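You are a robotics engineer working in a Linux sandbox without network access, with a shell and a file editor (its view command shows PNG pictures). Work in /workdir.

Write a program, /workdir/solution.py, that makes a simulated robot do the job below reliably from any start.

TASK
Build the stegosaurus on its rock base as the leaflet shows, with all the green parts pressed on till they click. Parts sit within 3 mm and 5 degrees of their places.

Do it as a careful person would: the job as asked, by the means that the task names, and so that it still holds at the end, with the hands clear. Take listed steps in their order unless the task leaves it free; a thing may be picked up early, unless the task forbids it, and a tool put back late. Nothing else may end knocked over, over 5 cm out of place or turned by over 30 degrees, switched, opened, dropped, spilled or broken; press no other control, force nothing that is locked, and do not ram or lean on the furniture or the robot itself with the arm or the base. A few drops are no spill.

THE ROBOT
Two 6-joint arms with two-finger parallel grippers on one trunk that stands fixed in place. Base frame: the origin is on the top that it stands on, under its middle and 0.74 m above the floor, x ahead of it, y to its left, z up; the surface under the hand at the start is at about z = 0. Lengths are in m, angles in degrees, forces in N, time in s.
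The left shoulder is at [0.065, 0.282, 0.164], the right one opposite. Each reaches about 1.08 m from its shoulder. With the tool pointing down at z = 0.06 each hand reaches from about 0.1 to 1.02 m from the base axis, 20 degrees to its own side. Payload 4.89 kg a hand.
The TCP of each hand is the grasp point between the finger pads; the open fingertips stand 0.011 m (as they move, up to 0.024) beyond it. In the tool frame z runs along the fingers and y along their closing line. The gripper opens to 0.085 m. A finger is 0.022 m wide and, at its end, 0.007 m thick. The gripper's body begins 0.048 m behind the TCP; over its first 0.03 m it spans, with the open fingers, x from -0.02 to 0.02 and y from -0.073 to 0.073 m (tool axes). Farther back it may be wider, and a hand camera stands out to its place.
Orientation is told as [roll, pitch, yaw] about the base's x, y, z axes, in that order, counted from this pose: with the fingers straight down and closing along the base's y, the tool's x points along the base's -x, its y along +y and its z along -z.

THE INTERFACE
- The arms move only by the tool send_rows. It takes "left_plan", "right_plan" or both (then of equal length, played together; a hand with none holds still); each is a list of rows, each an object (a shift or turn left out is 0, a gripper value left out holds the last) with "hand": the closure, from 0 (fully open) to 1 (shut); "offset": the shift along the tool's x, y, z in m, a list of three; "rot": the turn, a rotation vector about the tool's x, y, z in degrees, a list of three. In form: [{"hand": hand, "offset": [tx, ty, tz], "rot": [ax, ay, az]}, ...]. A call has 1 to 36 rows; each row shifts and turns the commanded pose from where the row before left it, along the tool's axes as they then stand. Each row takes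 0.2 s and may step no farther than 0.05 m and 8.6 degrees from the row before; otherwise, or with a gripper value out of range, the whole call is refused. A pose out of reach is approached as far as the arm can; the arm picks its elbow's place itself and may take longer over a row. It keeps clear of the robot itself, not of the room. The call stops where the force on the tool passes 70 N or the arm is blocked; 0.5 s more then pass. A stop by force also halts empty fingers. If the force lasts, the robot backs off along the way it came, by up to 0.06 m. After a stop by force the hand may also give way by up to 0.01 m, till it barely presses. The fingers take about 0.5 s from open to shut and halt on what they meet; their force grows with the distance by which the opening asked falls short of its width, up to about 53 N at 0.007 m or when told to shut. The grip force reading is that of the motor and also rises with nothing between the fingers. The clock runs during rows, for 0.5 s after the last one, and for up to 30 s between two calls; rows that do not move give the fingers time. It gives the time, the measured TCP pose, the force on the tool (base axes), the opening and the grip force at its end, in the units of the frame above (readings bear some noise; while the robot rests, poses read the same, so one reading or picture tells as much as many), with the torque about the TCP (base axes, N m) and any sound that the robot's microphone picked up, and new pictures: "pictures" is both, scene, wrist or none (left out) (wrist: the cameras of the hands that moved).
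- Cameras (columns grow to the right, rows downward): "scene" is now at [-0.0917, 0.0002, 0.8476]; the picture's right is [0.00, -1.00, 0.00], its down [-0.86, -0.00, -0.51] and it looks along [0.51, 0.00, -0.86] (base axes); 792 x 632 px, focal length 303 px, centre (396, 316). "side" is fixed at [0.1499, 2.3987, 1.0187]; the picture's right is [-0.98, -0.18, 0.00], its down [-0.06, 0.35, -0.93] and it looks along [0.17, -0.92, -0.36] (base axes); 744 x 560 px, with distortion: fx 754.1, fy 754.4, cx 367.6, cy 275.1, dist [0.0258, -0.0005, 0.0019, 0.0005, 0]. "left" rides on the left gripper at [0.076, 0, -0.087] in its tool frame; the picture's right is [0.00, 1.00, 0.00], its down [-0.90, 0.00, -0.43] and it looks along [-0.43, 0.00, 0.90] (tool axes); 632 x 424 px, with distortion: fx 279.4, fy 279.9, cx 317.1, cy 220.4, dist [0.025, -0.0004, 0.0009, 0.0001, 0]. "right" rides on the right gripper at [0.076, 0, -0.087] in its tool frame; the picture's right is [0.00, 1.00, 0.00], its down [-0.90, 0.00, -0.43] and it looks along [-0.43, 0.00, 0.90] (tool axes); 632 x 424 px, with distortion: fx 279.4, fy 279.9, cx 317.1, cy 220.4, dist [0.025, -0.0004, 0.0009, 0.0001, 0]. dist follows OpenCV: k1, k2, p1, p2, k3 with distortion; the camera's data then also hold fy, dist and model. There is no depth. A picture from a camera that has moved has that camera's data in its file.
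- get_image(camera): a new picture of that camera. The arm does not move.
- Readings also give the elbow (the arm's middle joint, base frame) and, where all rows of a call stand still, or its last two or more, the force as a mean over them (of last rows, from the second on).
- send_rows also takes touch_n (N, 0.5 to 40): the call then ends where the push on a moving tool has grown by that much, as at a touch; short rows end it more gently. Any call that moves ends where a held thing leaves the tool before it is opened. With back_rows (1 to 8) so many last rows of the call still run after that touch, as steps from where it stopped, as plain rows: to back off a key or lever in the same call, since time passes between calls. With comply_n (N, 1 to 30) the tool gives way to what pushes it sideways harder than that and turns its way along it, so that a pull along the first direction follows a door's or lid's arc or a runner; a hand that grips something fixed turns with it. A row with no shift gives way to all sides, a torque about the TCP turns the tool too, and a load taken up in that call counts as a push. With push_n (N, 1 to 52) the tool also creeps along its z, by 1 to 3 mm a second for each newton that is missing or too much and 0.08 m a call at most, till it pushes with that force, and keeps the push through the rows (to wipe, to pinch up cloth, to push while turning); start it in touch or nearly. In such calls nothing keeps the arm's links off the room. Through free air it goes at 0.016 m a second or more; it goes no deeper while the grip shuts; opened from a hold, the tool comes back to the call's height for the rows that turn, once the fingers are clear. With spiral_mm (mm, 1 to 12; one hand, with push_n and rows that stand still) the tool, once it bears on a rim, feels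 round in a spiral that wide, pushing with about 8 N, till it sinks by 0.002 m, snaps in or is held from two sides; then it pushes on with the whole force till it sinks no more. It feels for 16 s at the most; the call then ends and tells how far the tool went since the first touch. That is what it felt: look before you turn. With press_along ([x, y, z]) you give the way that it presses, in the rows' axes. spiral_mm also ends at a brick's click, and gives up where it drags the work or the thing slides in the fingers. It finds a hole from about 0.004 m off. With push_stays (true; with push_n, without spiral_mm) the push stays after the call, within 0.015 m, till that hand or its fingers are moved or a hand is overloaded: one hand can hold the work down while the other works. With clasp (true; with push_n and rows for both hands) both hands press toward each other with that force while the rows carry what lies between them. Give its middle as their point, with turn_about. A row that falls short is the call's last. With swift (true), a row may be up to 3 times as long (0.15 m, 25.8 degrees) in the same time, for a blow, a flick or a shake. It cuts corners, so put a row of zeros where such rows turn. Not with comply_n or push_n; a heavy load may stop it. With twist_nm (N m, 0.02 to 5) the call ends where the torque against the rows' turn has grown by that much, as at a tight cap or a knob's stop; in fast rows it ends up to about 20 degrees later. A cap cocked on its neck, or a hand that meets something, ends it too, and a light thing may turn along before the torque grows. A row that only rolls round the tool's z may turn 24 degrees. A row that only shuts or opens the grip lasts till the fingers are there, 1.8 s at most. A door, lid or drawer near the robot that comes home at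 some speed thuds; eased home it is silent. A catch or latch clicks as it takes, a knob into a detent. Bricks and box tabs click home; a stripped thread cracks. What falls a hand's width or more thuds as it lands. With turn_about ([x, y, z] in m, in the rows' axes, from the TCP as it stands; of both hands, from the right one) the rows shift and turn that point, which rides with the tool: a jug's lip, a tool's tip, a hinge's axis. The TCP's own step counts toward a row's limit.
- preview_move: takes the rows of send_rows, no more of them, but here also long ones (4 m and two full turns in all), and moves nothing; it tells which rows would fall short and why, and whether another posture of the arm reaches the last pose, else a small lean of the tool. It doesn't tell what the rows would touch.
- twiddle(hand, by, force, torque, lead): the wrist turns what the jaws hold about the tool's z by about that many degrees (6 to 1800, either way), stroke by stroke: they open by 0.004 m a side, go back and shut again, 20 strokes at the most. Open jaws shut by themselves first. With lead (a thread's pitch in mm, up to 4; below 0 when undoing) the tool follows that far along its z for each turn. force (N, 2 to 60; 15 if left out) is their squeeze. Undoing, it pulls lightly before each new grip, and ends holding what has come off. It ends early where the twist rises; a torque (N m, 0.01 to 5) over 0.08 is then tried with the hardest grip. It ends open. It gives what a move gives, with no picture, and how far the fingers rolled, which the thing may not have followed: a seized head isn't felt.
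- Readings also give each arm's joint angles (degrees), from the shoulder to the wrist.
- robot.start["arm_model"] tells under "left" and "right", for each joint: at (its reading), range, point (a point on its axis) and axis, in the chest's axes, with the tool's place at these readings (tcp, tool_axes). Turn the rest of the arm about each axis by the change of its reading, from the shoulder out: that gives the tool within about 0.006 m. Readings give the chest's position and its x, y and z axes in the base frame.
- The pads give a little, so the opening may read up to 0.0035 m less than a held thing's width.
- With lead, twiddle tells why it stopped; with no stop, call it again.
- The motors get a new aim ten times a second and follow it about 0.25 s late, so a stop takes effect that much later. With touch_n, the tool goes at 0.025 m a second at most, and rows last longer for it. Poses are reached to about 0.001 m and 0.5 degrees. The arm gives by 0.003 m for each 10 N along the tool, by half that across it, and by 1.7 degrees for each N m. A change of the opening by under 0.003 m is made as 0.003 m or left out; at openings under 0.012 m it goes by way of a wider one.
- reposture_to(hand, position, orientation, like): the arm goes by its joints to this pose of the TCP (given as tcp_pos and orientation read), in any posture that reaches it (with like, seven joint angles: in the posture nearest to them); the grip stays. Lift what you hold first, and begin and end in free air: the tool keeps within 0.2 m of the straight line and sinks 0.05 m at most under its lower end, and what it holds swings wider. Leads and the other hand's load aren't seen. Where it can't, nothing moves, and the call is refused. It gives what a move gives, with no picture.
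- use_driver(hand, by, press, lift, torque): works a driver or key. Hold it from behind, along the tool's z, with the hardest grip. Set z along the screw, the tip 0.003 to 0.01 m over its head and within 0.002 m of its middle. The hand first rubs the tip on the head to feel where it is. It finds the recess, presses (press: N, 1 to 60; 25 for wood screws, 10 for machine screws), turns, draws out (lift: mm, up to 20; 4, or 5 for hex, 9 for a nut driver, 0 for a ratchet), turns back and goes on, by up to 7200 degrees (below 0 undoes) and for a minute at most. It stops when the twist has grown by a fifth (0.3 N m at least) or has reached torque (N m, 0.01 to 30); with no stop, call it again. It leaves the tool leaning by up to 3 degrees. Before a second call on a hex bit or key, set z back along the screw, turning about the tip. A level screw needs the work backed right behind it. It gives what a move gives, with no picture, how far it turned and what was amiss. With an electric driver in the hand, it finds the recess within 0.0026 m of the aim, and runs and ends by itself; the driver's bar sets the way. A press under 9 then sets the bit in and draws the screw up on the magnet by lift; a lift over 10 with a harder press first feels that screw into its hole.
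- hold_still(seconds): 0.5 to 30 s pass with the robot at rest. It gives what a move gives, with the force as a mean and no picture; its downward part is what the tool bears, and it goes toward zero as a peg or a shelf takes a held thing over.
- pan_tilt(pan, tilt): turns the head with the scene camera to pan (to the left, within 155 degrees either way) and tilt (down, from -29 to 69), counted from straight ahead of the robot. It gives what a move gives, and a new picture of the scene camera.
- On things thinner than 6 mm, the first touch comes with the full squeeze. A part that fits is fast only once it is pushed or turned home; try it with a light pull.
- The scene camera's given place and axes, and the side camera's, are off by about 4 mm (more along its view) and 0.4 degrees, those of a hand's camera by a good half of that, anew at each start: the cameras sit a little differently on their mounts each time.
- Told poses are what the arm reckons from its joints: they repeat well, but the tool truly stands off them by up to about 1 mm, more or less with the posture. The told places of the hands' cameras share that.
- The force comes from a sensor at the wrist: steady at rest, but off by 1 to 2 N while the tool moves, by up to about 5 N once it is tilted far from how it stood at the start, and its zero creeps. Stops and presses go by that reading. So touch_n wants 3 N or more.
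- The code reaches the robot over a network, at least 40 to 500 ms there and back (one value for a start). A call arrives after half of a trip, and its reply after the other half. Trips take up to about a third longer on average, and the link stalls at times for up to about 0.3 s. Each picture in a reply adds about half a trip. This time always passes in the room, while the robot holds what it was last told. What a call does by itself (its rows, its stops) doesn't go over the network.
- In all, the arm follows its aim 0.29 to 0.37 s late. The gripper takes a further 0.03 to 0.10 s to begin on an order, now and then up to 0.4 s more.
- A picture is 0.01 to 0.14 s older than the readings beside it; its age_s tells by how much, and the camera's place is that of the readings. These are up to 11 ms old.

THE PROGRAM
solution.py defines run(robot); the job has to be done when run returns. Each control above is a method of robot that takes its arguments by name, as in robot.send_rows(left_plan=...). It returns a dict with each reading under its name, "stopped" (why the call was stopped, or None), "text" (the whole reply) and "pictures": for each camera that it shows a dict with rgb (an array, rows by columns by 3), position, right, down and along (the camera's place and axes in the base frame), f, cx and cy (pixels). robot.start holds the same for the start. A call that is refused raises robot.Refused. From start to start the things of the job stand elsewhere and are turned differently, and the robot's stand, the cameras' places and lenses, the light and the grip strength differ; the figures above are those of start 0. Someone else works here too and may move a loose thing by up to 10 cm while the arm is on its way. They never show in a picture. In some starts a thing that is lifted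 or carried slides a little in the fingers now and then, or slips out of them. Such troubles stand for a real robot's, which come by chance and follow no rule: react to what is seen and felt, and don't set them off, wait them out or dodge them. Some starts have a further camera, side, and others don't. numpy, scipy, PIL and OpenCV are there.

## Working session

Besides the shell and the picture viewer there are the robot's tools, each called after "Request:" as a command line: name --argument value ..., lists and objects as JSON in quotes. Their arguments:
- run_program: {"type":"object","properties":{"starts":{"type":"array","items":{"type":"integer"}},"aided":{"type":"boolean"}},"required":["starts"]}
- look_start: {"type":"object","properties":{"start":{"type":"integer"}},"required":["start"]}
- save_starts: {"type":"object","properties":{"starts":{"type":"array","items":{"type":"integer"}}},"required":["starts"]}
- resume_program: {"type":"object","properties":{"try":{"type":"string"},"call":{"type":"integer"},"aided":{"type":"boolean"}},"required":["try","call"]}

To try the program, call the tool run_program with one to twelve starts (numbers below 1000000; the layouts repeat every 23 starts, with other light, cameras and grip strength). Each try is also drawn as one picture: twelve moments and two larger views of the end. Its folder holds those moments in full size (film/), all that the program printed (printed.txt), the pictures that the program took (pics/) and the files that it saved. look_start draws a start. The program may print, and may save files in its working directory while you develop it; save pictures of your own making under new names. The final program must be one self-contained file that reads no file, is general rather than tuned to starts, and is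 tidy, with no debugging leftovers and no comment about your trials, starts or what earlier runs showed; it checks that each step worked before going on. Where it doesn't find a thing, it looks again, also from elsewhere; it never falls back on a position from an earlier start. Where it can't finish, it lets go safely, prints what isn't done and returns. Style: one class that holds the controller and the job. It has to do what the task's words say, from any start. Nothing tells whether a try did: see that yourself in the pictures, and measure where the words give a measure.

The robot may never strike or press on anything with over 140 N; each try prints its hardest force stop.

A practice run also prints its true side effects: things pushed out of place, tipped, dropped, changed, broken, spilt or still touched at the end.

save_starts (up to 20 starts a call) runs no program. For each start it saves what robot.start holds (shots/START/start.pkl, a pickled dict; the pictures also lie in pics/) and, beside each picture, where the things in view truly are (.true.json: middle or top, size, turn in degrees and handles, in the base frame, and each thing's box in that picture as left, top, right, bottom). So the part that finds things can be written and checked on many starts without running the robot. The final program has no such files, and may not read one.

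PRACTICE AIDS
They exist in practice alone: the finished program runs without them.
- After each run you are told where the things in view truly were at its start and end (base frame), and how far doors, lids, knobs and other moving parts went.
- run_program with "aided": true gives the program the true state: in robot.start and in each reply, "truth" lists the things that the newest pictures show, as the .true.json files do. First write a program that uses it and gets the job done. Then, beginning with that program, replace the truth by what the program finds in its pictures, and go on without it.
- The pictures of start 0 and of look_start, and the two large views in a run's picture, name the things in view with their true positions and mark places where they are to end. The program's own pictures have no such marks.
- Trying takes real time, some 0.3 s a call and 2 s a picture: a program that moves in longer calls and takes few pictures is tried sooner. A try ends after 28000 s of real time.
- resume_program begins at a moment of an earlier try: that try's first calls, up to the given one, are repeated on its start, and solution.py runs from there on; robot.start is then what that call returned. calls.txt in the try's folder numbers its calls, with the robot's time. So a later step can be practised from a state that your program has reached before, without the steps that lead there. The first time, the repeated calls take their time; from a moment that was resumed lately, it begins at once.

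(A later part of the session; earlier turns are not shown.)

Request:
run_program --starts '[76,56,99,70,71,72,73,74,75,77,78,79]'

```text
start 76: the program ran to its end; ended at 963 s after 519 calls; force stops 0; side effects: none; picture: runs/040_start76/film.png
truly, at the start (base frame, m): rock base middle [0.501, -0.064, 0.011], turned 71.0 degrees; model belly middle [0.544, -0.383, 0.016], turned 89.0 degrees; red back plate middle [0.554, 0.318, 0.03], turned 113.0 degrees; orange back plate middle [0.539, 0.202, 0.026], turned 113.0 degrees; orange back plate middle [0.479, 0.34, 0.026], turned 113.0 degrees; yellow back plate middle [0.574, 0.272, 0.023], turned 113.0 degrees; yellow back plate middle [0.519, 0.248, 0.023], turned 113.0 degrees; pink back plate middle [0.534, 0.364, 0.02], turned 113.0 degrees; tail spike middle [0.459, 0.386, 0.024], turned 113.0 degrees; tail spike middle [0.514, 0.41, 0.024], turned 113.0 degrees; title plaque middle [0.594, 0.226, 0.018], turned 113.0 degrees; thin leg middle [0.655, -0.136, 0.022], turned 81.0 degrees; thin leg middle [0.64, -0.25, 0.022], turned 99.0 degrees; thick leg middle [0.629, -0.321, 0.022], turned 98.0 degrees; thick leg middle [0.616, -0.423, 0.022], turned 117.0 degrees; model back middle [0.433, -0.277, 0.019], turned 71.0 degrees
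truly, at the end (base frame, m): rock base middle [0.502, -0.065, 0.011], turned 71.0 degrees; model belly middle [0.501, -0.065, 0.066], turned 71.0 degrees; red back plate middle [0.501, -0.065, 0.125], turned 70.0 degrees; orange back plate middle [0.513, -0.029, 0.118], turned 70.0 degrees; orange back plate middle [0.488, -0.101, 0.118], turned 71.0 degrees; yellow back plate middle [0.529, 0.017, 0.106], turned 71.0 degrees; pink back plate middle [0.464, -0.169, 0.099], turned 71.0 degrees; yellow back plate middle [0.473, -0.143, 0.105], turned 71.0 degrees; pink back plate middle [0.539, 0.046, 0.101], turned 71.0 degrees; tail spike middle [0.549, 0.074, 0.101], turned 71.0 degrees; tail spike middle [0.559, 0.1, 0.099], turned 71.0 degrees; title plaque middle [0.544, -0.081, 0.019], turned 70.0 degrees; thin leg middle [0.472, -0.103, 0.036], turned 70.0 degrees; thin leg middle [0.498, -0.112, 0.036], turned 71.0 degrees; thick leg middle [0.533, -0.029, 0.036], turned 70.0 degrees; thick leg middle [0.497, -0.016, 0.036], turned 71.0 degrees
tail, attempt 1: the tail is no longer where it was
The stegosaurus is built.
real 1496 s

start 56: the program ran to its end; ended at 2000 s after 2905 calls; force stops 0; side effects: none; picture: runs/040_start56/film.png
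truly, at the start (base frame, m): rock base middle [0.482, -0.061, 0.011], turned 69.0 degrees; model belly middle [0.528, -0.343, 0.016], turned 101.0 degrees; red back plate middle [0.539, 0.303, 0.03], turned 80.0 degrees; orange back plate middle [0.463, 0.215, 0.026], turned 80.0 degrees; orange back plate middle [0.489, 0.363, 0.026], turned 80.0 degrees; yellow back plate middle [0.531, 0.254, 0.023], turned 80.0 degrees; pink back plate middle [0.48, 0.313, 0.02], turned 80.0 degrees; yellow back plate middle [0.472, 0.264, 0.023], turned 80.0 degrees; pink back plate middle [0.548, 0.352, 0.02], turned 80.0 degrees; tail spike middle [0.497, 0.412, 0.024], turned 80.0 degrees; tail spike middle [0.557, 0.402, 0.024], turned 80.0 degrees; title plaque middle [0.522, 0.205, 0.018], turned 80.0 degrees; thin leg middle [0.566, -0.215, 0.022], turned 93.0 degrees; thin leg middle [0.603, -0.401, 0.022], turned 109.0 degrees; thick leg middle [0.645, -0.286, 0.022], turned 104.0 degrees; thick leg middle [0.651, -0.443, 0.022], turned 92.0 degrees
truly, at the end (base frame, m): rock base middle [0.482, -0.061, 0.011], turned 68.0 degrees; model belly middle [0.48, -0.061, 0.066], turned 69.0 degrees; red back plate middle [0.539, 0.303, 0.03], turned 80.0 degrees; orange back plate middle [0.463, 0.215, 0.026], turned 80.0 degrees; orange back plate middle [0.489, 0.363, 0.026], turned 80.0 degrees; yellow back plate middle [0.531, 0.254, 0.023], turned 80.0 degrees; pink back plate middle [0.48, 0.313, 0.02], turned 80.0 degrees; yellow back plate middle [0.472, 0.264, 0.023], turned 80.0 degrees; pink back plate middle [0.548, 0.352, 0.02], turned 80.0 degrees; tail spike middle [0.497, 0.412, 0.024], turned 80.0 degrees; tail spike middle [0.557, 0.402, 0.024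], turned 80.0 degrees; title plaque middle [0.522, -0.078, 0.019], turned 69.0 degrees; thin leg middle [0.45, -0.098, 0.036], turned 69.0 degrees; thin leg middle [0.475, -0.108, 0.036], turned 68.0 degrees; thick leg middle [0.514, -0.026, 0.036], turned 68.0 degrees; thick leg middle [0.478, -0.012, 0.036], turned 68.0 degrees
neck, attempt 1: the neck is no longer where it was
neck, attempt 2: the neck cannot be taken as it stands
neck, attempt 3: the fingers cannot get at the neck
neck, attempt 4: the fingers cannot get at the neck
neck, attempt 5: the fingers cannot get at the neck
neck, attempt 6: the fingers cannot get at the neck
neck, attempt 7: the fingers cannot get at the neck
neck, attempt 8: the fingers cannot get at the neck
neck, attempt 9: the fingers cannot get at the neck
neck, attempt 10: the fingers cannot get at the neck
neck, attempt 11: the fingers cannot get at the neck
neck, attempt 12: the fingers cannot get at the neck
Stopped: no attempt worked for the neck
Not fitted: neck, tail, head, front orange plate, red plate, hind orange plate, pink neck plate, yellow neck plate, yellow tail plate, pink tail plate, inner spike, outer spike
real 2339 s

start 99: the program ran to its end; ended at 1253 s after 640 calls; force stops 0; side effects: none; picture: runs/040_start99/film.png
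truly, at the start (base frame, m): rock base middle [0.501, -0.064, 0.011], turned 71.0 degrees; model belly middle [0.544, -0.383, 0.016], turned 89.0 degrees; red back plate middle [0.554, 0.318, 0.03], turned 113.0 degrees; orange back plate middle [0.539, 0.202, 0.026], turned 113.0 degrees; orange back plate middle [0.479, 0.34, 0.026], turned 113.0 degrees; yellow back plate middle [0.574, 0.272, 0.023], turned 113.0 degrees; pink back plate middle [0.499, 0.294, 0.02], turned 113.0 degrees; yellow back plate middle [0.519, 0.248, 0.023], turned 113.0 degrees; pink back plate middle [0.534, 0.364, 0.02], turned 113.0 degrees; tail spike middle [0.459, 0.386, 0.024], turned 113.0 degrees; tail spike middle [0.514, 0.41, 0.024], turned 113.0 degrees; title plaque middle [0.594, 0.226, 0.018], turned 113.0 degrees; thin leg middle [0.655, -0.136, 0.022], turned 81.0 degrees; thin leg middle [0.64, -0.25, 0.022], turned 99.0 degrees; thick leg middle [0.629, -0.321, 0.022], turned 98.0 degrees; thick leg middle [0.616, -0.423, 0.022], turned 117.0 degrees
truly, at the end (base frame, m): rock base middle [0.502, -0.063, 0.011], turned 71.0 degrees; model belly middle [0.5, -0.064, 0.066], turned 71.0 degrees; red back plate middle [0.5, -0.064, 0.125], turned 71.0 degrees; orange back plate middle [0.512, -0.028, 0.118], turned 71.0 degrees; orange back plate middle [0.487, -0.1, 0.118], turned 71.0 degrees; yellow back plate middle [0.528, 0.018, 0.106], turned 71.0 degrees; pink back plate middle [0.463, -0.169, 0.099], turned 71.0 degrees; yellow back plate middle [0.472, -0.142, 0.105], turned 71.0 degrees; pink back plate middle [0.538, 0.047, 0.101], turned 71.0 degrees; tail spike middle [0.548, 0.075, 0.101], turned 71.0 degrees; tail spike middle [0.557, 0.101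, 0.099], turned 71.0 degrees; title plaque middle [0.544, -0.079, 0.019], turned -109.0 degrees; thin leg middle [0.472, -0.102, 0.036], turned 70.0 degrees; thin leg middle [0.498, -0.111, 0.036], turned 70.0 degrees; thick leg middle [0.533, -0.027, 0.036], turned 71.0 degrees; thick leg middle [0.497, -0.015, 0.036], turned 70.0 degrees
plaque, attempt 1: the plaque slipped out of the fingers
belly, attempt 1: the belly slipped out of the fingers
outer spike, attempt 1: the spike slipped out of the fingers
The stegosaurus is built.
real 1754 s

start 70: the program ran to its end; ended at 925 s after 467 calls; force stops 0; side effects: none; picture: runs/040_start70/film.png
truly, at the start (base frame, m): rock base middle [0.472, -0.059, 0.011], turned 72.0 degrees; model belly middle [0.513, -0.354, 0.016], turned 86.0 degrees; red back plate middle [0.548, 0.307, 0.03], turned 73.0 degrees; orange back plate middle [0.462, 0.228, 0.026], turned 73.0 degrees; orange back plate middle [0.505, 0.372, 0.026], turned 73.0 degrees; yellow back plate middle [0.534, 0.259, 0.023], turned 73.0 degrees; pink back plate middle [0.49, 0.324, 0.02], turned 73.0 degrees; yellow back plate middle [0.476, 0.276, 0.023], turned 73.0 degrees; pink back plate middle [0.562, 0.355, 0.02], turned 73.0 degrees; tail spike middle [0.519, 0.42, 0.024], turned 73.0 degrees; tail spike middle [0.577, 0.403, 0.024], turned 73.0 degrees; title plaque middle [0.519, 0.211, 0.018], turned 73.0 degrees; thin leg middle [0.617, -0.14, 0.022], turned 91.0 degrees; thin leg middle [0.58, -0.371, 0.022], turned 68.0 degrees; thick leg middle [0.514, -0.22, 0.022], turned 84.0 degrees; thick leg middle [0.585, -0.431, 0.022], turned 129.0 degrees
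truly, at the end (base frame, m): rock base middle [0.474, -0.06, 0.011], turned 72.0 degrees; model belly middle [0.472, -0.06, 0.066], turned 71.0 degrees; red back plate middle [0.472, -0.06, 0.125], turned 72.0 degrees; orange back plate middle [0.484, -0.024, 0.118], turned 71.0 degrees; orange back plate middle [0.459, -0.097, 0.118], turned 71.0 degrees; yellow back plate middle [0.445, -0.139, 0.105], turned 71.0 degrees; pink back plate middle [0.436, -0.166, 0.099], turned 72.0 degrees; yellow back plate middle [0.5, 0.022, 0.106], turned 71.0 degrees; pink back plate middle [0.51, 0.05, 0.101], turned 71.0 degrees; tail spike middle [0.519, 0.079, 0.101], turned 71.0 degrees; tail spike middle [0.529, 0.105, 0.099], turned 71.0 degrees; title plaque middle [0.516, -0.075, 0.019], turned 71.0 degrees; thin leg middle [0.471, -0.107, 0.036], turned 71.0 degrees; thin leg middle [0.445, -0.099, 0.036], turned 71.0 degrees; thick leg middle [0.504, -0.023, 0.036], turned 72.0 degrees; thick leg middle [0.468, -0.011, 0.036], turned 72.0 degrees
The stegosaurus is built.
real 1464 s

start 71: the program ran to its end; ended at 934 s after 488 calls; force stops 0; side effects: none; picture: runs/040_start71/film.png
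truly, at the start (base frame, m): rock base middle [0.472, -0.062, 0.011], turned 68.0 degrees; model belly middle [0.547, -0.381, 0.016], turned 88.0 degrees; red back plate middle [0.55, 0.219, 0.03], turned 63.0 degrees; orange back plate middle [0.451, 0.158, 0.026], turned 63.0 degrees; orange back plate middle [0.519, 0.291, 0.026], turned 63.0 degrees; yellow back plate middle [0.527, 0.175, 0.023], turned 63.0 degrees; pink back plate middle [0.497, 0.247, 0.02], turned 63.0 degrees; yellow back plate middle [0.474, 0.202, 0.023], turned 63.0 degrees; pink back plate middle [0.573, 0.264, 0.02], turned 63.0 degrees; tail spike middle [0.542, 0.336, 0.024], turned 63.0 degrees; tail spike middle [0.596, 0.308, 0.024], turned 63.0 degrees; title plaque middle [0.505, 0.13, 0.018], turned 63.0 degrees; thin leg middle [0.552, -0.231, 0.022], turned 58.0 degrees; thin leg middle [0.605, -0.377, 0.022], turned 98.0 degrees; thick leg middle [0.629, -0.2, 0.022], turned 70.0 degrees; thick leg middle [0.639, -0.324, 0.022], turned 120.0 degrees
truly, at the end (base frame, m): rock base middle [0.474, -0.063, 0.011], turned 67.0 degrees; model belly middle [0.471, -0.063, 0.066], turned 68.0 degrees; red back plate middle [0.471, -0.063, 0.125], turned 67.0 degrees; orange back plate middle [0.486, -0.028, 0.118], turned 68.0 degrees; orange back plate middle [0.456, -0.098, 0.118], turned 68.0 degrees; yellow back plate middle [0.439, -0.14, 0.105], turned 69.0 degrees; pink back plate middle [0.429, -0.166, 0.099], turned 68.0 degrees; yellow back plate middle [0.504, 0.017, 0.106], turned 68.0 degrees; pink back plate middle [0.516, 0.045, 0.101], turned 68.0 degrees; tail spike middle [0.538, 0.098, 0.099], turned 67.0 degrees; tail spike middle [0.527, 0.073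, 0.101], turned 68.0 degrees; title plaque middle [0.514, -0.081, 0.019], turned 67.0 degrees; thin leg middle [0.467, -0.109, 0.036], turned 67.0 degrees; thin leg middle [0.442, -0.099, 0.036], turned 68.0 degrees; thick leg middle [0.506, -0.029, 0.036], turned 67.0 degrees; thick leg middle [0.471, -0.014, 0.036], turned 67.0 degrees
The stegosaurus is built.
real 1499 s

start 72: the program ran to its end; ended at 1253 s after 590 calls; force stops 0; side effects: none; picture: runs/040_start72/film.png
truly, at the start (base frame, m): rock base middle [0.531, -0.068, 0.011], turned 97.0 degrees; model belly middle [0.527, -0.331, 0.016], turned 91.0 degrees; red back plate middle [0.557, 0.2, 0.03], turned 77.0 degrees; orange back plate middle [0.476, 0.117, 0.026], turned 77.0 degrees; orange back plate middle [0.51, 0.263, 0.026], turned 77.0 degrees; yellow back plate middle [0.546, 0.152, 0.023], turned 77.0 degrees; pink back plate middle [0.499, 0.214, 0.02], turned 77.0 degrees; yellow back plate middle [0.487, 0.165, 0.023], turned 77.0 degrees; pink back plate middle [0.569, 0.249, 0.02], turned 77.0 degrees; tail spike middle [0.522, 0.311, 0.024], turned 77.0 degrees; tail spike middle [0.58, 0.298, 0.024], turned 77.0 degrees; title plaque middle [0.534, 0.103, 0.018], turned 77.0 degrees; thin leg middle [0.656, -0.209, 0.022], turned 75.0 degrees; thin leg middle [0.641, -0.274, 0.022], turned 68.0 degrees; thick leg middle [0.591, -0.299, 0.022], turned 95.0 degrees; thick leg middle [0.53, -0.469, 0.022], turned 91.0 degrees
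truly, at the end (base frame, m): rock base middle [0.532, -0.068, 0.011], turned 97.0 degrees; model belly middle [0.53, -0.07, 0.066], turned 97.0 degrees; red back plate middle [0.53, -0.07, 0.125], turned 97.0 degrees; orange back plate middle [0.535, -0.107, 0.118], turned 97.0 degrees; orange back plate middle [0.526, -0.032, 0.118], turned 97.0 degrees; yellow back plate middle [0.52, 0.017, 0.106], turned 97.0 degrees; pink back plate middle [0.516, 0.046, 0.101], turned 97.0 degrees; yellow back plate middle [0.54, -0.152, 0.105], turned 97.0 degrees; pink back plate middle [0.544, -0.18, 0.099], turned 98.0 degrees; tail spike middle [0.512, 0.076, 0.101], turned 97.0 degrees; tail spike middle [0.508, 0.104, 0.099], turned 97.0 degrees; title plaque middle [0.576, -0.065, 0.019], turned 97.0 degrees; thin leg middle [0.549, -0.113, 0.036], turned 96.0 degrees; thin leg middle [0.522, -0.116, 0.036], turned 97.0 degrees; thick leg middle [0.544, -0.023, 0.036], turned 97.0 degrees; thick leg middle [0.506, -0.027, 0.036], turned 97.0 degrees
room for the tail, attempt 1: the orange plate slipped out of the fingers
The stegosaurus is built.
real 1693 s

start 73: the program ran to its end; ended at 942 s after 511 calls; force stops 0; side effects: none; picture: runs/040_start73/film.png
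truly, at the start (base frame, m): rock base middle [0.53, -0.067, 0.011], turned 117.0 degrees; model belly middle [0.544, -0.368, 0.016], turned 94.0 degrees; red back plate middle [0.595, 0.31, 0.03], turned 95.0 degrees; orange back plate middle [0.544, 0.205, 0.026], turned 95.0 degrees; orange back plate middle [0.531, 0.355, 0.026], turned 95.0 degrees; yellow back plate middle [0.6, 0.26, 0.023], turned 95.0 degrees; pink back plate middle [0.535, 0.305, 0.02], turned 95.0 degrees; yellow back plate middle [0.54, 0.255, 0.023], turned 95.0 degrees; pink back plate middle [0.591, 0.36, 0.02], turned 95.0 degrees; tail spike middle [0.526, 0.404, 0.024], turned 95.0 degrees; tail spike middle [0.586, 0.41, 0.024], turned 95.0 degrees; title plaque middle [0.604, 0.211, 0.018], turned 95.0 degrees; thin leg middle [0.515, -0.252, 0.022], turned 93.0 degrees; thin leg middle [0.481, -0.335, 0.022], turned 79.0 degrees; thick leg middle [0.645, -0.241, 0.022], turned 64.0 degrees; thick leg middle [0.653, -0.362, 0.022], turned 82.0 degrees
truly, at the end (base frame, m): rock base middle [0.53, -0.067, 0.011], turned 117.0 degrees; model belly middle [0.528, -0.069, 0.066], turned 117.0 degrees; red back plate middle [0.528, -0.069, 0.125], turned 117.0 degrees; orange back plate middle [0.511, -0.036, 0.118], turned 117.0 degrees; orange back plate middle [0.546, -0.103, 0.118], turned 117.0 degrees; yellow back plate middle [0.567, -0.143, 0.105], turned 118.0 degrees; pink back plate middle [0.58, -0.167, 0.099], turned 118.0 degrees; yellow back plate middle [0.488, 0.008, 0.106], turned 117.0 degrees; pink back plate middle [0.475, 0.035, 0.101], turned 117.0 degrees; tail spike middle [0.461, 0.061, 0.101], turned 117.0 degrees; tail spike middle [0.448, 0.086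, 0.099], turned 117.0 degrees; title plaque middle [0.569, -0.048, 0.019], turned 118.0 degrees; thin leg middle [0.561, -0.103, 0.036], turned 117.0 degrees; thin leg middle [0.537, -0.115, 0.036], turned 117.0 degrees; thick leg middle [0.525, -0.02, 0.036], turned 117.0 degrees; thick leg middle [0.491, -0.037, 0.036], turned 118.0 degrees
The stegosaurus is built.
real 1407 s

start 74: the program ran to its end; ended at 1066 s after 578 calls; force stops 0; side effects: none; picture: runs/040_start74/film.png
truly, at the start (base frame, m): rock base middle [0.485, -0.06, 0.011], turned 118.0 degrees; model belly middle [0.541, -0.377, 0.016], turned 84.0 degrees; red back plate middle [0.564, 0.282, 0.03], turned 99.0 degrees; orange back plate middle [0.519, 0.174, 0.026], turned 99.0 degrees; orange back plate middle [0.497, 0.322, 0.026], turned 99.0 degrees; yellow back plate middle [0.571, 0.232, 0.023], turned 99.0 degrees; pink back plate middle [0.504, 0.273, 0.02], turned 99.0 degrees; yellow back plate middle [0.512, 0.223, 0.023], turned 99.0 degrees; pink back plate middle [0.556, 0.331, 0.02], turned 99.0 degrees; tail spike middle [0.489, 0.372, 0.024], turned 99.0 degrees; tail spike middle [0.549, 0.381, 0.024], turned 99.0 degrees; title plaque middle [0.579, 0.183, 0.018], turned 99.0 degrees; thin leg middle [0.631, -0.284, 0.022], turned 92.0 degrees; thin leg middle [0.605, -0.374, 0.022], turned 90.0 degrees; thick leg middle [0.643, -0.329, 0.022], turned 103.0 degrees; thick leg middle [0.65, -0.416, 0.022], turned 91.0 degrees
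truly, at the end (base frame, m): rock base middle [0.483, -0.06, 0.011], turned 120.0 degrees; model belly middle [0.482, -0.063, 0.066], turned 120.0 degrees; red back plate middle [0.482, -0.063, 0.126], turned 120.0 degrees; orange back plate middle [0.463, -0.029, 0.119], turned 119.0 degrees; orange back plate middle [0.501, -0.096, 0.119], turned 120.0 degrees; yellow back plate middle [0.439, 0.013, 0.106], turned 120.0 degrees; pink back plate middle [0.424, 0.039, 0.101], turned 120.0 degrees; yellow back plate middle [0.522, -0.135, 0.105], turned 119.0 degrees; pink back plate middle [0.536, -0.159, 0.099], turned 119.0 degrees; tail spike middle [0.409, 0.065, 0.101], turned 119.0 degrees; tail spike middle [0.395, 0.089, 0.099], turned 119.0 degrees; title plaque middle [0.522, -0.039, 0.019], turned 120.0 degrees; thin leg middle [0.516, -0.094, 0.036], turned 120.0 degrees; thin leg middle [0.492, -0.108, 0.036], turned 119.0 degrees; thick leg middle [0.476, -0.013, 0.036], turned 119.0 degrees; thick leg middle [0.443, -0.032, 0.036], turned 120.0 degrees
belly, attempt 1: the belly is no longer where it was
back, attempt 1: the back cannot be taken as it stands
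neck, attempt 1: the neck cannot be taken as it stands
The stegosaurus is built.
real 1613 s

start 75: the program ran to its end; ended at 1065 s after 578 calls; force stops 0; side effects: none; picture: runs/040_start75/film.png
truly, at the start (base frame, m): rock base middle [0.496, -0.001, 0.011], turned 81.0 degrees; model belly middle [0.524, -0.355, 0.016], turned 101.0 degrees; red back plate middle [0.613, 0.279, 0.03], turned 86.0 degrees; orange back plate middle [0.546, 0.184, 0.026], turned 86.0 degrees; orange back plate middle [0.557, 0.333, 0.026], turned 86.0 degrees; yellow back plate middle [0.609, 0.229, 0.023], turned 86.0 degrees; pink back plate middle [0.553, 0.283, 0.02], turned 86.0 degrees; yellow back plate middle [0.549, 0.234, 0.023], turned 86.0 degrees; pink back plate middle [0.617, 0.329, 0.02], turned 86.0 degrees; tail spike middle [0.56, 0.383, 0.024], turned 86.0 degrees; tail spike middle [0.62, 0.379, 0.024], turned 86.0 degrees; title plaque middle [0.606, 0.179, 0.018], turned 86.0 degrees; thin leg middle [0.535, -0.181, 0.022], turned 79.0 degrees; thin leg middle [0.598, -0.426, 0.022], turned 99.0 degrees; thick leg middle [0.635, -0.31, 0.022], turned 119.0 degrees; thick leg middle [0.645, -0.452, 0.022], turned 53.0 degrees
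truly, at the end (base frame, m): rock base middle [0.498, -0.001, 0.011], turned 81.0 degrees; model belly middle [0.495, -0.001, 0.066], turned 81.0 degrees; red back plate middle [0.495, -0.001, 0.125], turned 82.0 degrees; orange back plate middle [0.489, -0.039, 0.118], turned 82.0 degrees; orange back plate middle [0.501, 0.036, 0.118], turned 81.0 degrees; yellow back plate middle [0.509, 0.085, 0.106], turned 81.0 degrees; pink back plate middle [0.479, -0.111, 0.099], turned 82.0 degrees; yellow back plate middle [0.483, -0.083, 0.105], turned 82.0 degrees; pink back plate middle [0.514, 0.114, 0.101], turned 81.0 degrees; tail spike middle [0.519, 0.144, 0.101], turned 81.0 degrees; tail spike middle [0.523, 0.171, 0.099], turned 80.0 degrees; title plaque middle [0.541, -0.009, 0.019], turned 82.0 degrees; thin leg middle [0.502, -0.048, 0.036], turned 81.0 degrees; thin leg middle [0.475, -0.044, 0.036], turned 81.0 degrees; thick leg middle [0.484, 0.046, 0.036], turned 81.0 degrees; thick leg middle [0.521, 0.04, 0.036], turned 81.0 degrees
tail, attempt 1: the tail slipped out of the fingers
The stegosaurus is built.
real 1487 s

start 77: the program ran to its end; ended at 1810 s after 843 calls; force stops 1, the hardest at 83 N; side effects: none; picture: runs/040_start77/film.png
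truly, at the start (base frame, m): rock base middle [0.457, -0.031, 0.011], turned 103.0 degrees; model belly middle [0.521, -0.32, 0.016], turned 97.0 degrees; red back plate middle [0.546, 0.286, 0.03], turned 68.0 degrees; orange back plate middle [0.452, 0.216, 0.026], turned 68.0 degrees; orange back plate middle [0.509, 0.355, 0.026], turned 68.0 degrees; yellow back plate middle [0.527, 0.239, 0.023], turned 68.0 degrees; pink back plate middle [0.49, 0.308, 0.02], turned 68.0 degrees; yellow back plate middle [0.471, 0.262, 0.023], turned 68.0 degrees; pink back plate middle [0.565, 0.332, 0.02], turned 68.0 degrees; tail spike middle [0.528, 0.401, 0.024], turned 68.0 degrees; tail spike middle [0.584, 0.378, 0.024], turned 68.0 degrees; title plaque middle [0.508, 0.193, 0.018], turned 68.0 degrees; thin leg middle [0.599, -0.262, 0.022], turned 117.0 degrees; thin leg middle [0.618, -0.379, 0.022], turned 126.0 degrees; thick leg middle [0.648, -0.316, 0.022], turned 83.0 degrees; thick leg middle [0.649, -0.436, 0.022], turned 58.0 degrees
truly, at the end (base frame, m): rock base middle [0.45, -0.033, 0.011], turned 106.0 degrees; model belly middle [0.448, -0.034, 0.066], turned 105.0 degrees; red back plate middle [0.448, -0.034, 0.125], turned 106.0 degrees; orange back plate middle [0.438, 0.002, 0.118], turned 105.0 degrees; orange back plate middle [0.458, -0.071, 0.118], turned 106.0 degrees; yellow back plate middle [0.47, -0.114, 0.105], turned 105.0 degrees; pink back plate middle [0.478, -0.141, 0.099], turned 106.0 degrees; yellow back plate middle [0.425, 0.05, 0.106], turned 105.0 degrees; pink back plate middle [0.417, 0.079, 0.101], turned 106.0 degrees; tail spike middle [0.401, 0.134, 0.099], turned 106.0 degrees; tail spike middle [0.409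, 0.107, 0.101], turned 105.0 degrees; title plaque middle [0.493, -0.022, 0.019], turned 106.0 degrees; thin leg middle [0.474, -0.074, 0.036], turned 105.0 degrees; thin leg middle [0.448, -0.081, 0.036], turned 106.0 degrees; thick leg middle [0.418, 0.004, 0.036], turned 106.0 degrees; thick leg middle [0.455, 0.014, 0.036], turned 106.0 degrees
tail, attempt 1: the tail slipped out of the fingers
pink neck plate, attempt 1: the pink plate slipped out of the fingers
pink neck plate, attempt 2: the pink plate slipped out of the fingers
pink neck plate, attempt 3: the pink plate slipped out of the fingers
pink neck plate, attempt 4: the pink plate slipped out of the fingers
pink neck plate, attempt 5: the fingers did not get hold of the pink plate
pink neck plate, attempt 6: the fingers did not get hold of the pink plate
pink neck plate, attempt 7: stopped in row 2 (left hand): the force on the tool passed its limit at 83 N (the readings are from after the stop); the commanded pose is now the measured one
pink neck plate, attempt 8: stopped in row 2 (left hand): the held thing left the tool; the commanded pose is now the measured one
pink neck plate, attempt 9: the fingers did not get hold of the pink plate
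inner spike, attempt 1: the spike is no longer where it was
The stegosaurus is built.
real 2250 s

start 78: the program ran to its end; ended at 1151 s after 640 calls; force stops 0; side effects: none; picture: runs/040_start78/film.png
truly, at the start (base frame, m): rock base middle [0.457, -0.016, 0.011], turned 67.0 degrees; model belly middle [0.526, -0.268, 0.016], turned 75.0 degrees; red back plate middle [0.595, 0.262, 0.03], turned 78.0 degrees; orange back plate middle [0.516, 0.176, 0.026], turned 78.0 degrees; orange back plate middle [0.546, 0.323, 0.026], turned 78.0 degrees; yellow back plate middle [0.585, 0.213, 0.023], turned 78.0 degrees; pink back plate middle [0.536, 0.274, 0.02], turned 78.0 degrees; yellow back plate middle [0.526, 0.225, 0.023], turned 78.0 degrees; pink back plate middle [0.605, 0.311, 0.02], turned 78.0 degrees; tail spike middle [0.556, 0.372, 0.024], turned 78.0 degrees; tail spike middle [0.615, 0.36, 0.024], turned 78.0 degrees; title plaque middle [0.575, 0.164, 0.018], turned 78.0 degrees; thin leg middle [0.639, -0.276, 0.022], turned 62.0 degrees; thin leg middle [0.64, -0.326, 0.022], turned 88.0 degrees; thick leg middle [0.61, -0.203, 0.022], turned 96.0 degrees; thick leg middle [0.478, -0.477, 0.022], turned 120.0 degrees
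truly, at the end (base frame, m): rock base middle [0.459, -0.016, 0.011], turned 66.0 degrees; model belly middle [0.457, -0.016, 0.066], turned 66.0 degrees; red back plate middle [0.457, -0.016, 0.125], turned 66.0 degrees; orange back plate middle [0.441, -0.05, 0.118], turned 66.0 degrees; orange back plate middle [0.472, 0.019, 0.118], turned 66.0 degrees; yellow back plate middle [0.423, -0.091, 0.105], turned 66.0 degrees; pink back plate middle [0.412, -0.117, 0.099], turned 66.0 degrees; yellow back plate middle [0.492, 0.064, 0.106], turned 66.0 degrees; pink back plate middle [0.504, 0.091, 0.101], turned 66.0 degrees; tail spike middle [0.516, 0.119, 0.101], turned 66.0 degrees; tail spike middle [0.527, 0.144, 0.099], turned 66.0 degrees; title plaque middle [0.498, -0.034, 0.019], turned -114.0 degrees; thin leg middle [0.426, -0.052, 0.036], turned 66.0 degrees; thin leg middle [0.451, -0.063, 0.036], turned 67.0 degrees; thick leg middle [0.492, 0.018, 0.036], turned 66.0 degrees; thick leg middle [0.457, 0.033, 0.036], turned 67.0 degrees
plaque, attempt 1: the plaque slipped out of the fingers
belly, attempt 1: the belly slipped out of the fingers
The stegosaurus is built.
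real 1612 s

start 79: the program ran to its end; ended at 966 s after 518 calls; force stops 0; side effects: none; picture: runs/040_start79/film.png
truly, at the start (base frame, m): rock base middle [0.482, -0.061, 0.011], turned 69.0 degrees; model belly middle [0.528, -0.343, 0.016], turned 101.0 degrees; red back plate middle [0.539, 0.303, 0.03], turned 80.0 degrees; orange back plate middle [0.463, 0.215, 0.026], turned 80.0 degrees; orange back plate middle [0.489, 0.363, 0.026], turned 80.0 degrees; yellow back plate middle [0.531, 0.254, 0.023], turned 80.0 degrees; pink back plate middle [0.48, 0.313, 0.02], turned 80.0 degrees; yellow back plate middle [0.472, 0.264, 0.023], turned 80.0 degrees; pink back plate middle [0.548, 0.352, 0.02], turned 80.0 degrees; tail spike middle [0.497, 0.412, 0.024], turned 80.0 degrees; tail spike middle [0.557, 0.402, 0.024], turned 80.0 degrees; title plaque middle [0.522, 0.205, 0.018], turned 80.0 degrees; thin leg middle [0.566, -0.215, 0.022], turned 93.0 degrees; thin leg middle [0.603, -0.401, 0.022], turned 109.0 degrees; thick leg middle [0.645, -0.286, 0.022], turned 104.0 degrees; thick leg middle [0.651, -0.443, 0.022], turned 92.0 degrees
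truly, at the end (base frame, m): rock base middle [0.482, -0.061, 0.011], turned 68.0 degrees; model belly middle [0.48, -0.061, 0.066], turned 68.0 degrees; red back plate middle [0.48, -0.061, 0.125], turned 68.0 degrees; orange back plate middle [0.494, -0.026, 0.118], turned 68.0 degrees; orange back plate middle [0.466, -0.096, 0.118], turned 68.0 degrees; yellow back plate middle [0.512, 0.02, 0.106], turned 68.0 degrees; pink back plate middle [0.439, -0.164, 0.099], turned 69.0 degrees; yellow back plate middle [0.449, -0.138, 0.105], turned 69.0 degrees; pink back plate middle [0.523, 0.048, 0.101], turned 68.0 degrees; tail spike middle [0.534, 0.076, 0.101], turned 68.0 degrees; tail spike middle [0.544, 0.101, 0.099], turned 68.0 degrees; title plaque middle [0.523, -0.079, 0.019], turned 68.0 degrees; thin leg middle [0.476, -0.108, 0.036], turned 68.0 degrees; thin leg middle [0.451, -0.098, 0.036], turned 68.0 degrees; thick leg middle [0.515, -0.027, 0.036], turned 68.0 degrees; thick leg middle [0.479, -0.012, 0.036], turned 68.0 degrees
neck, attempt 1: the neck is no longer where it was
The stegosaurus is built.
real 1437 s
```

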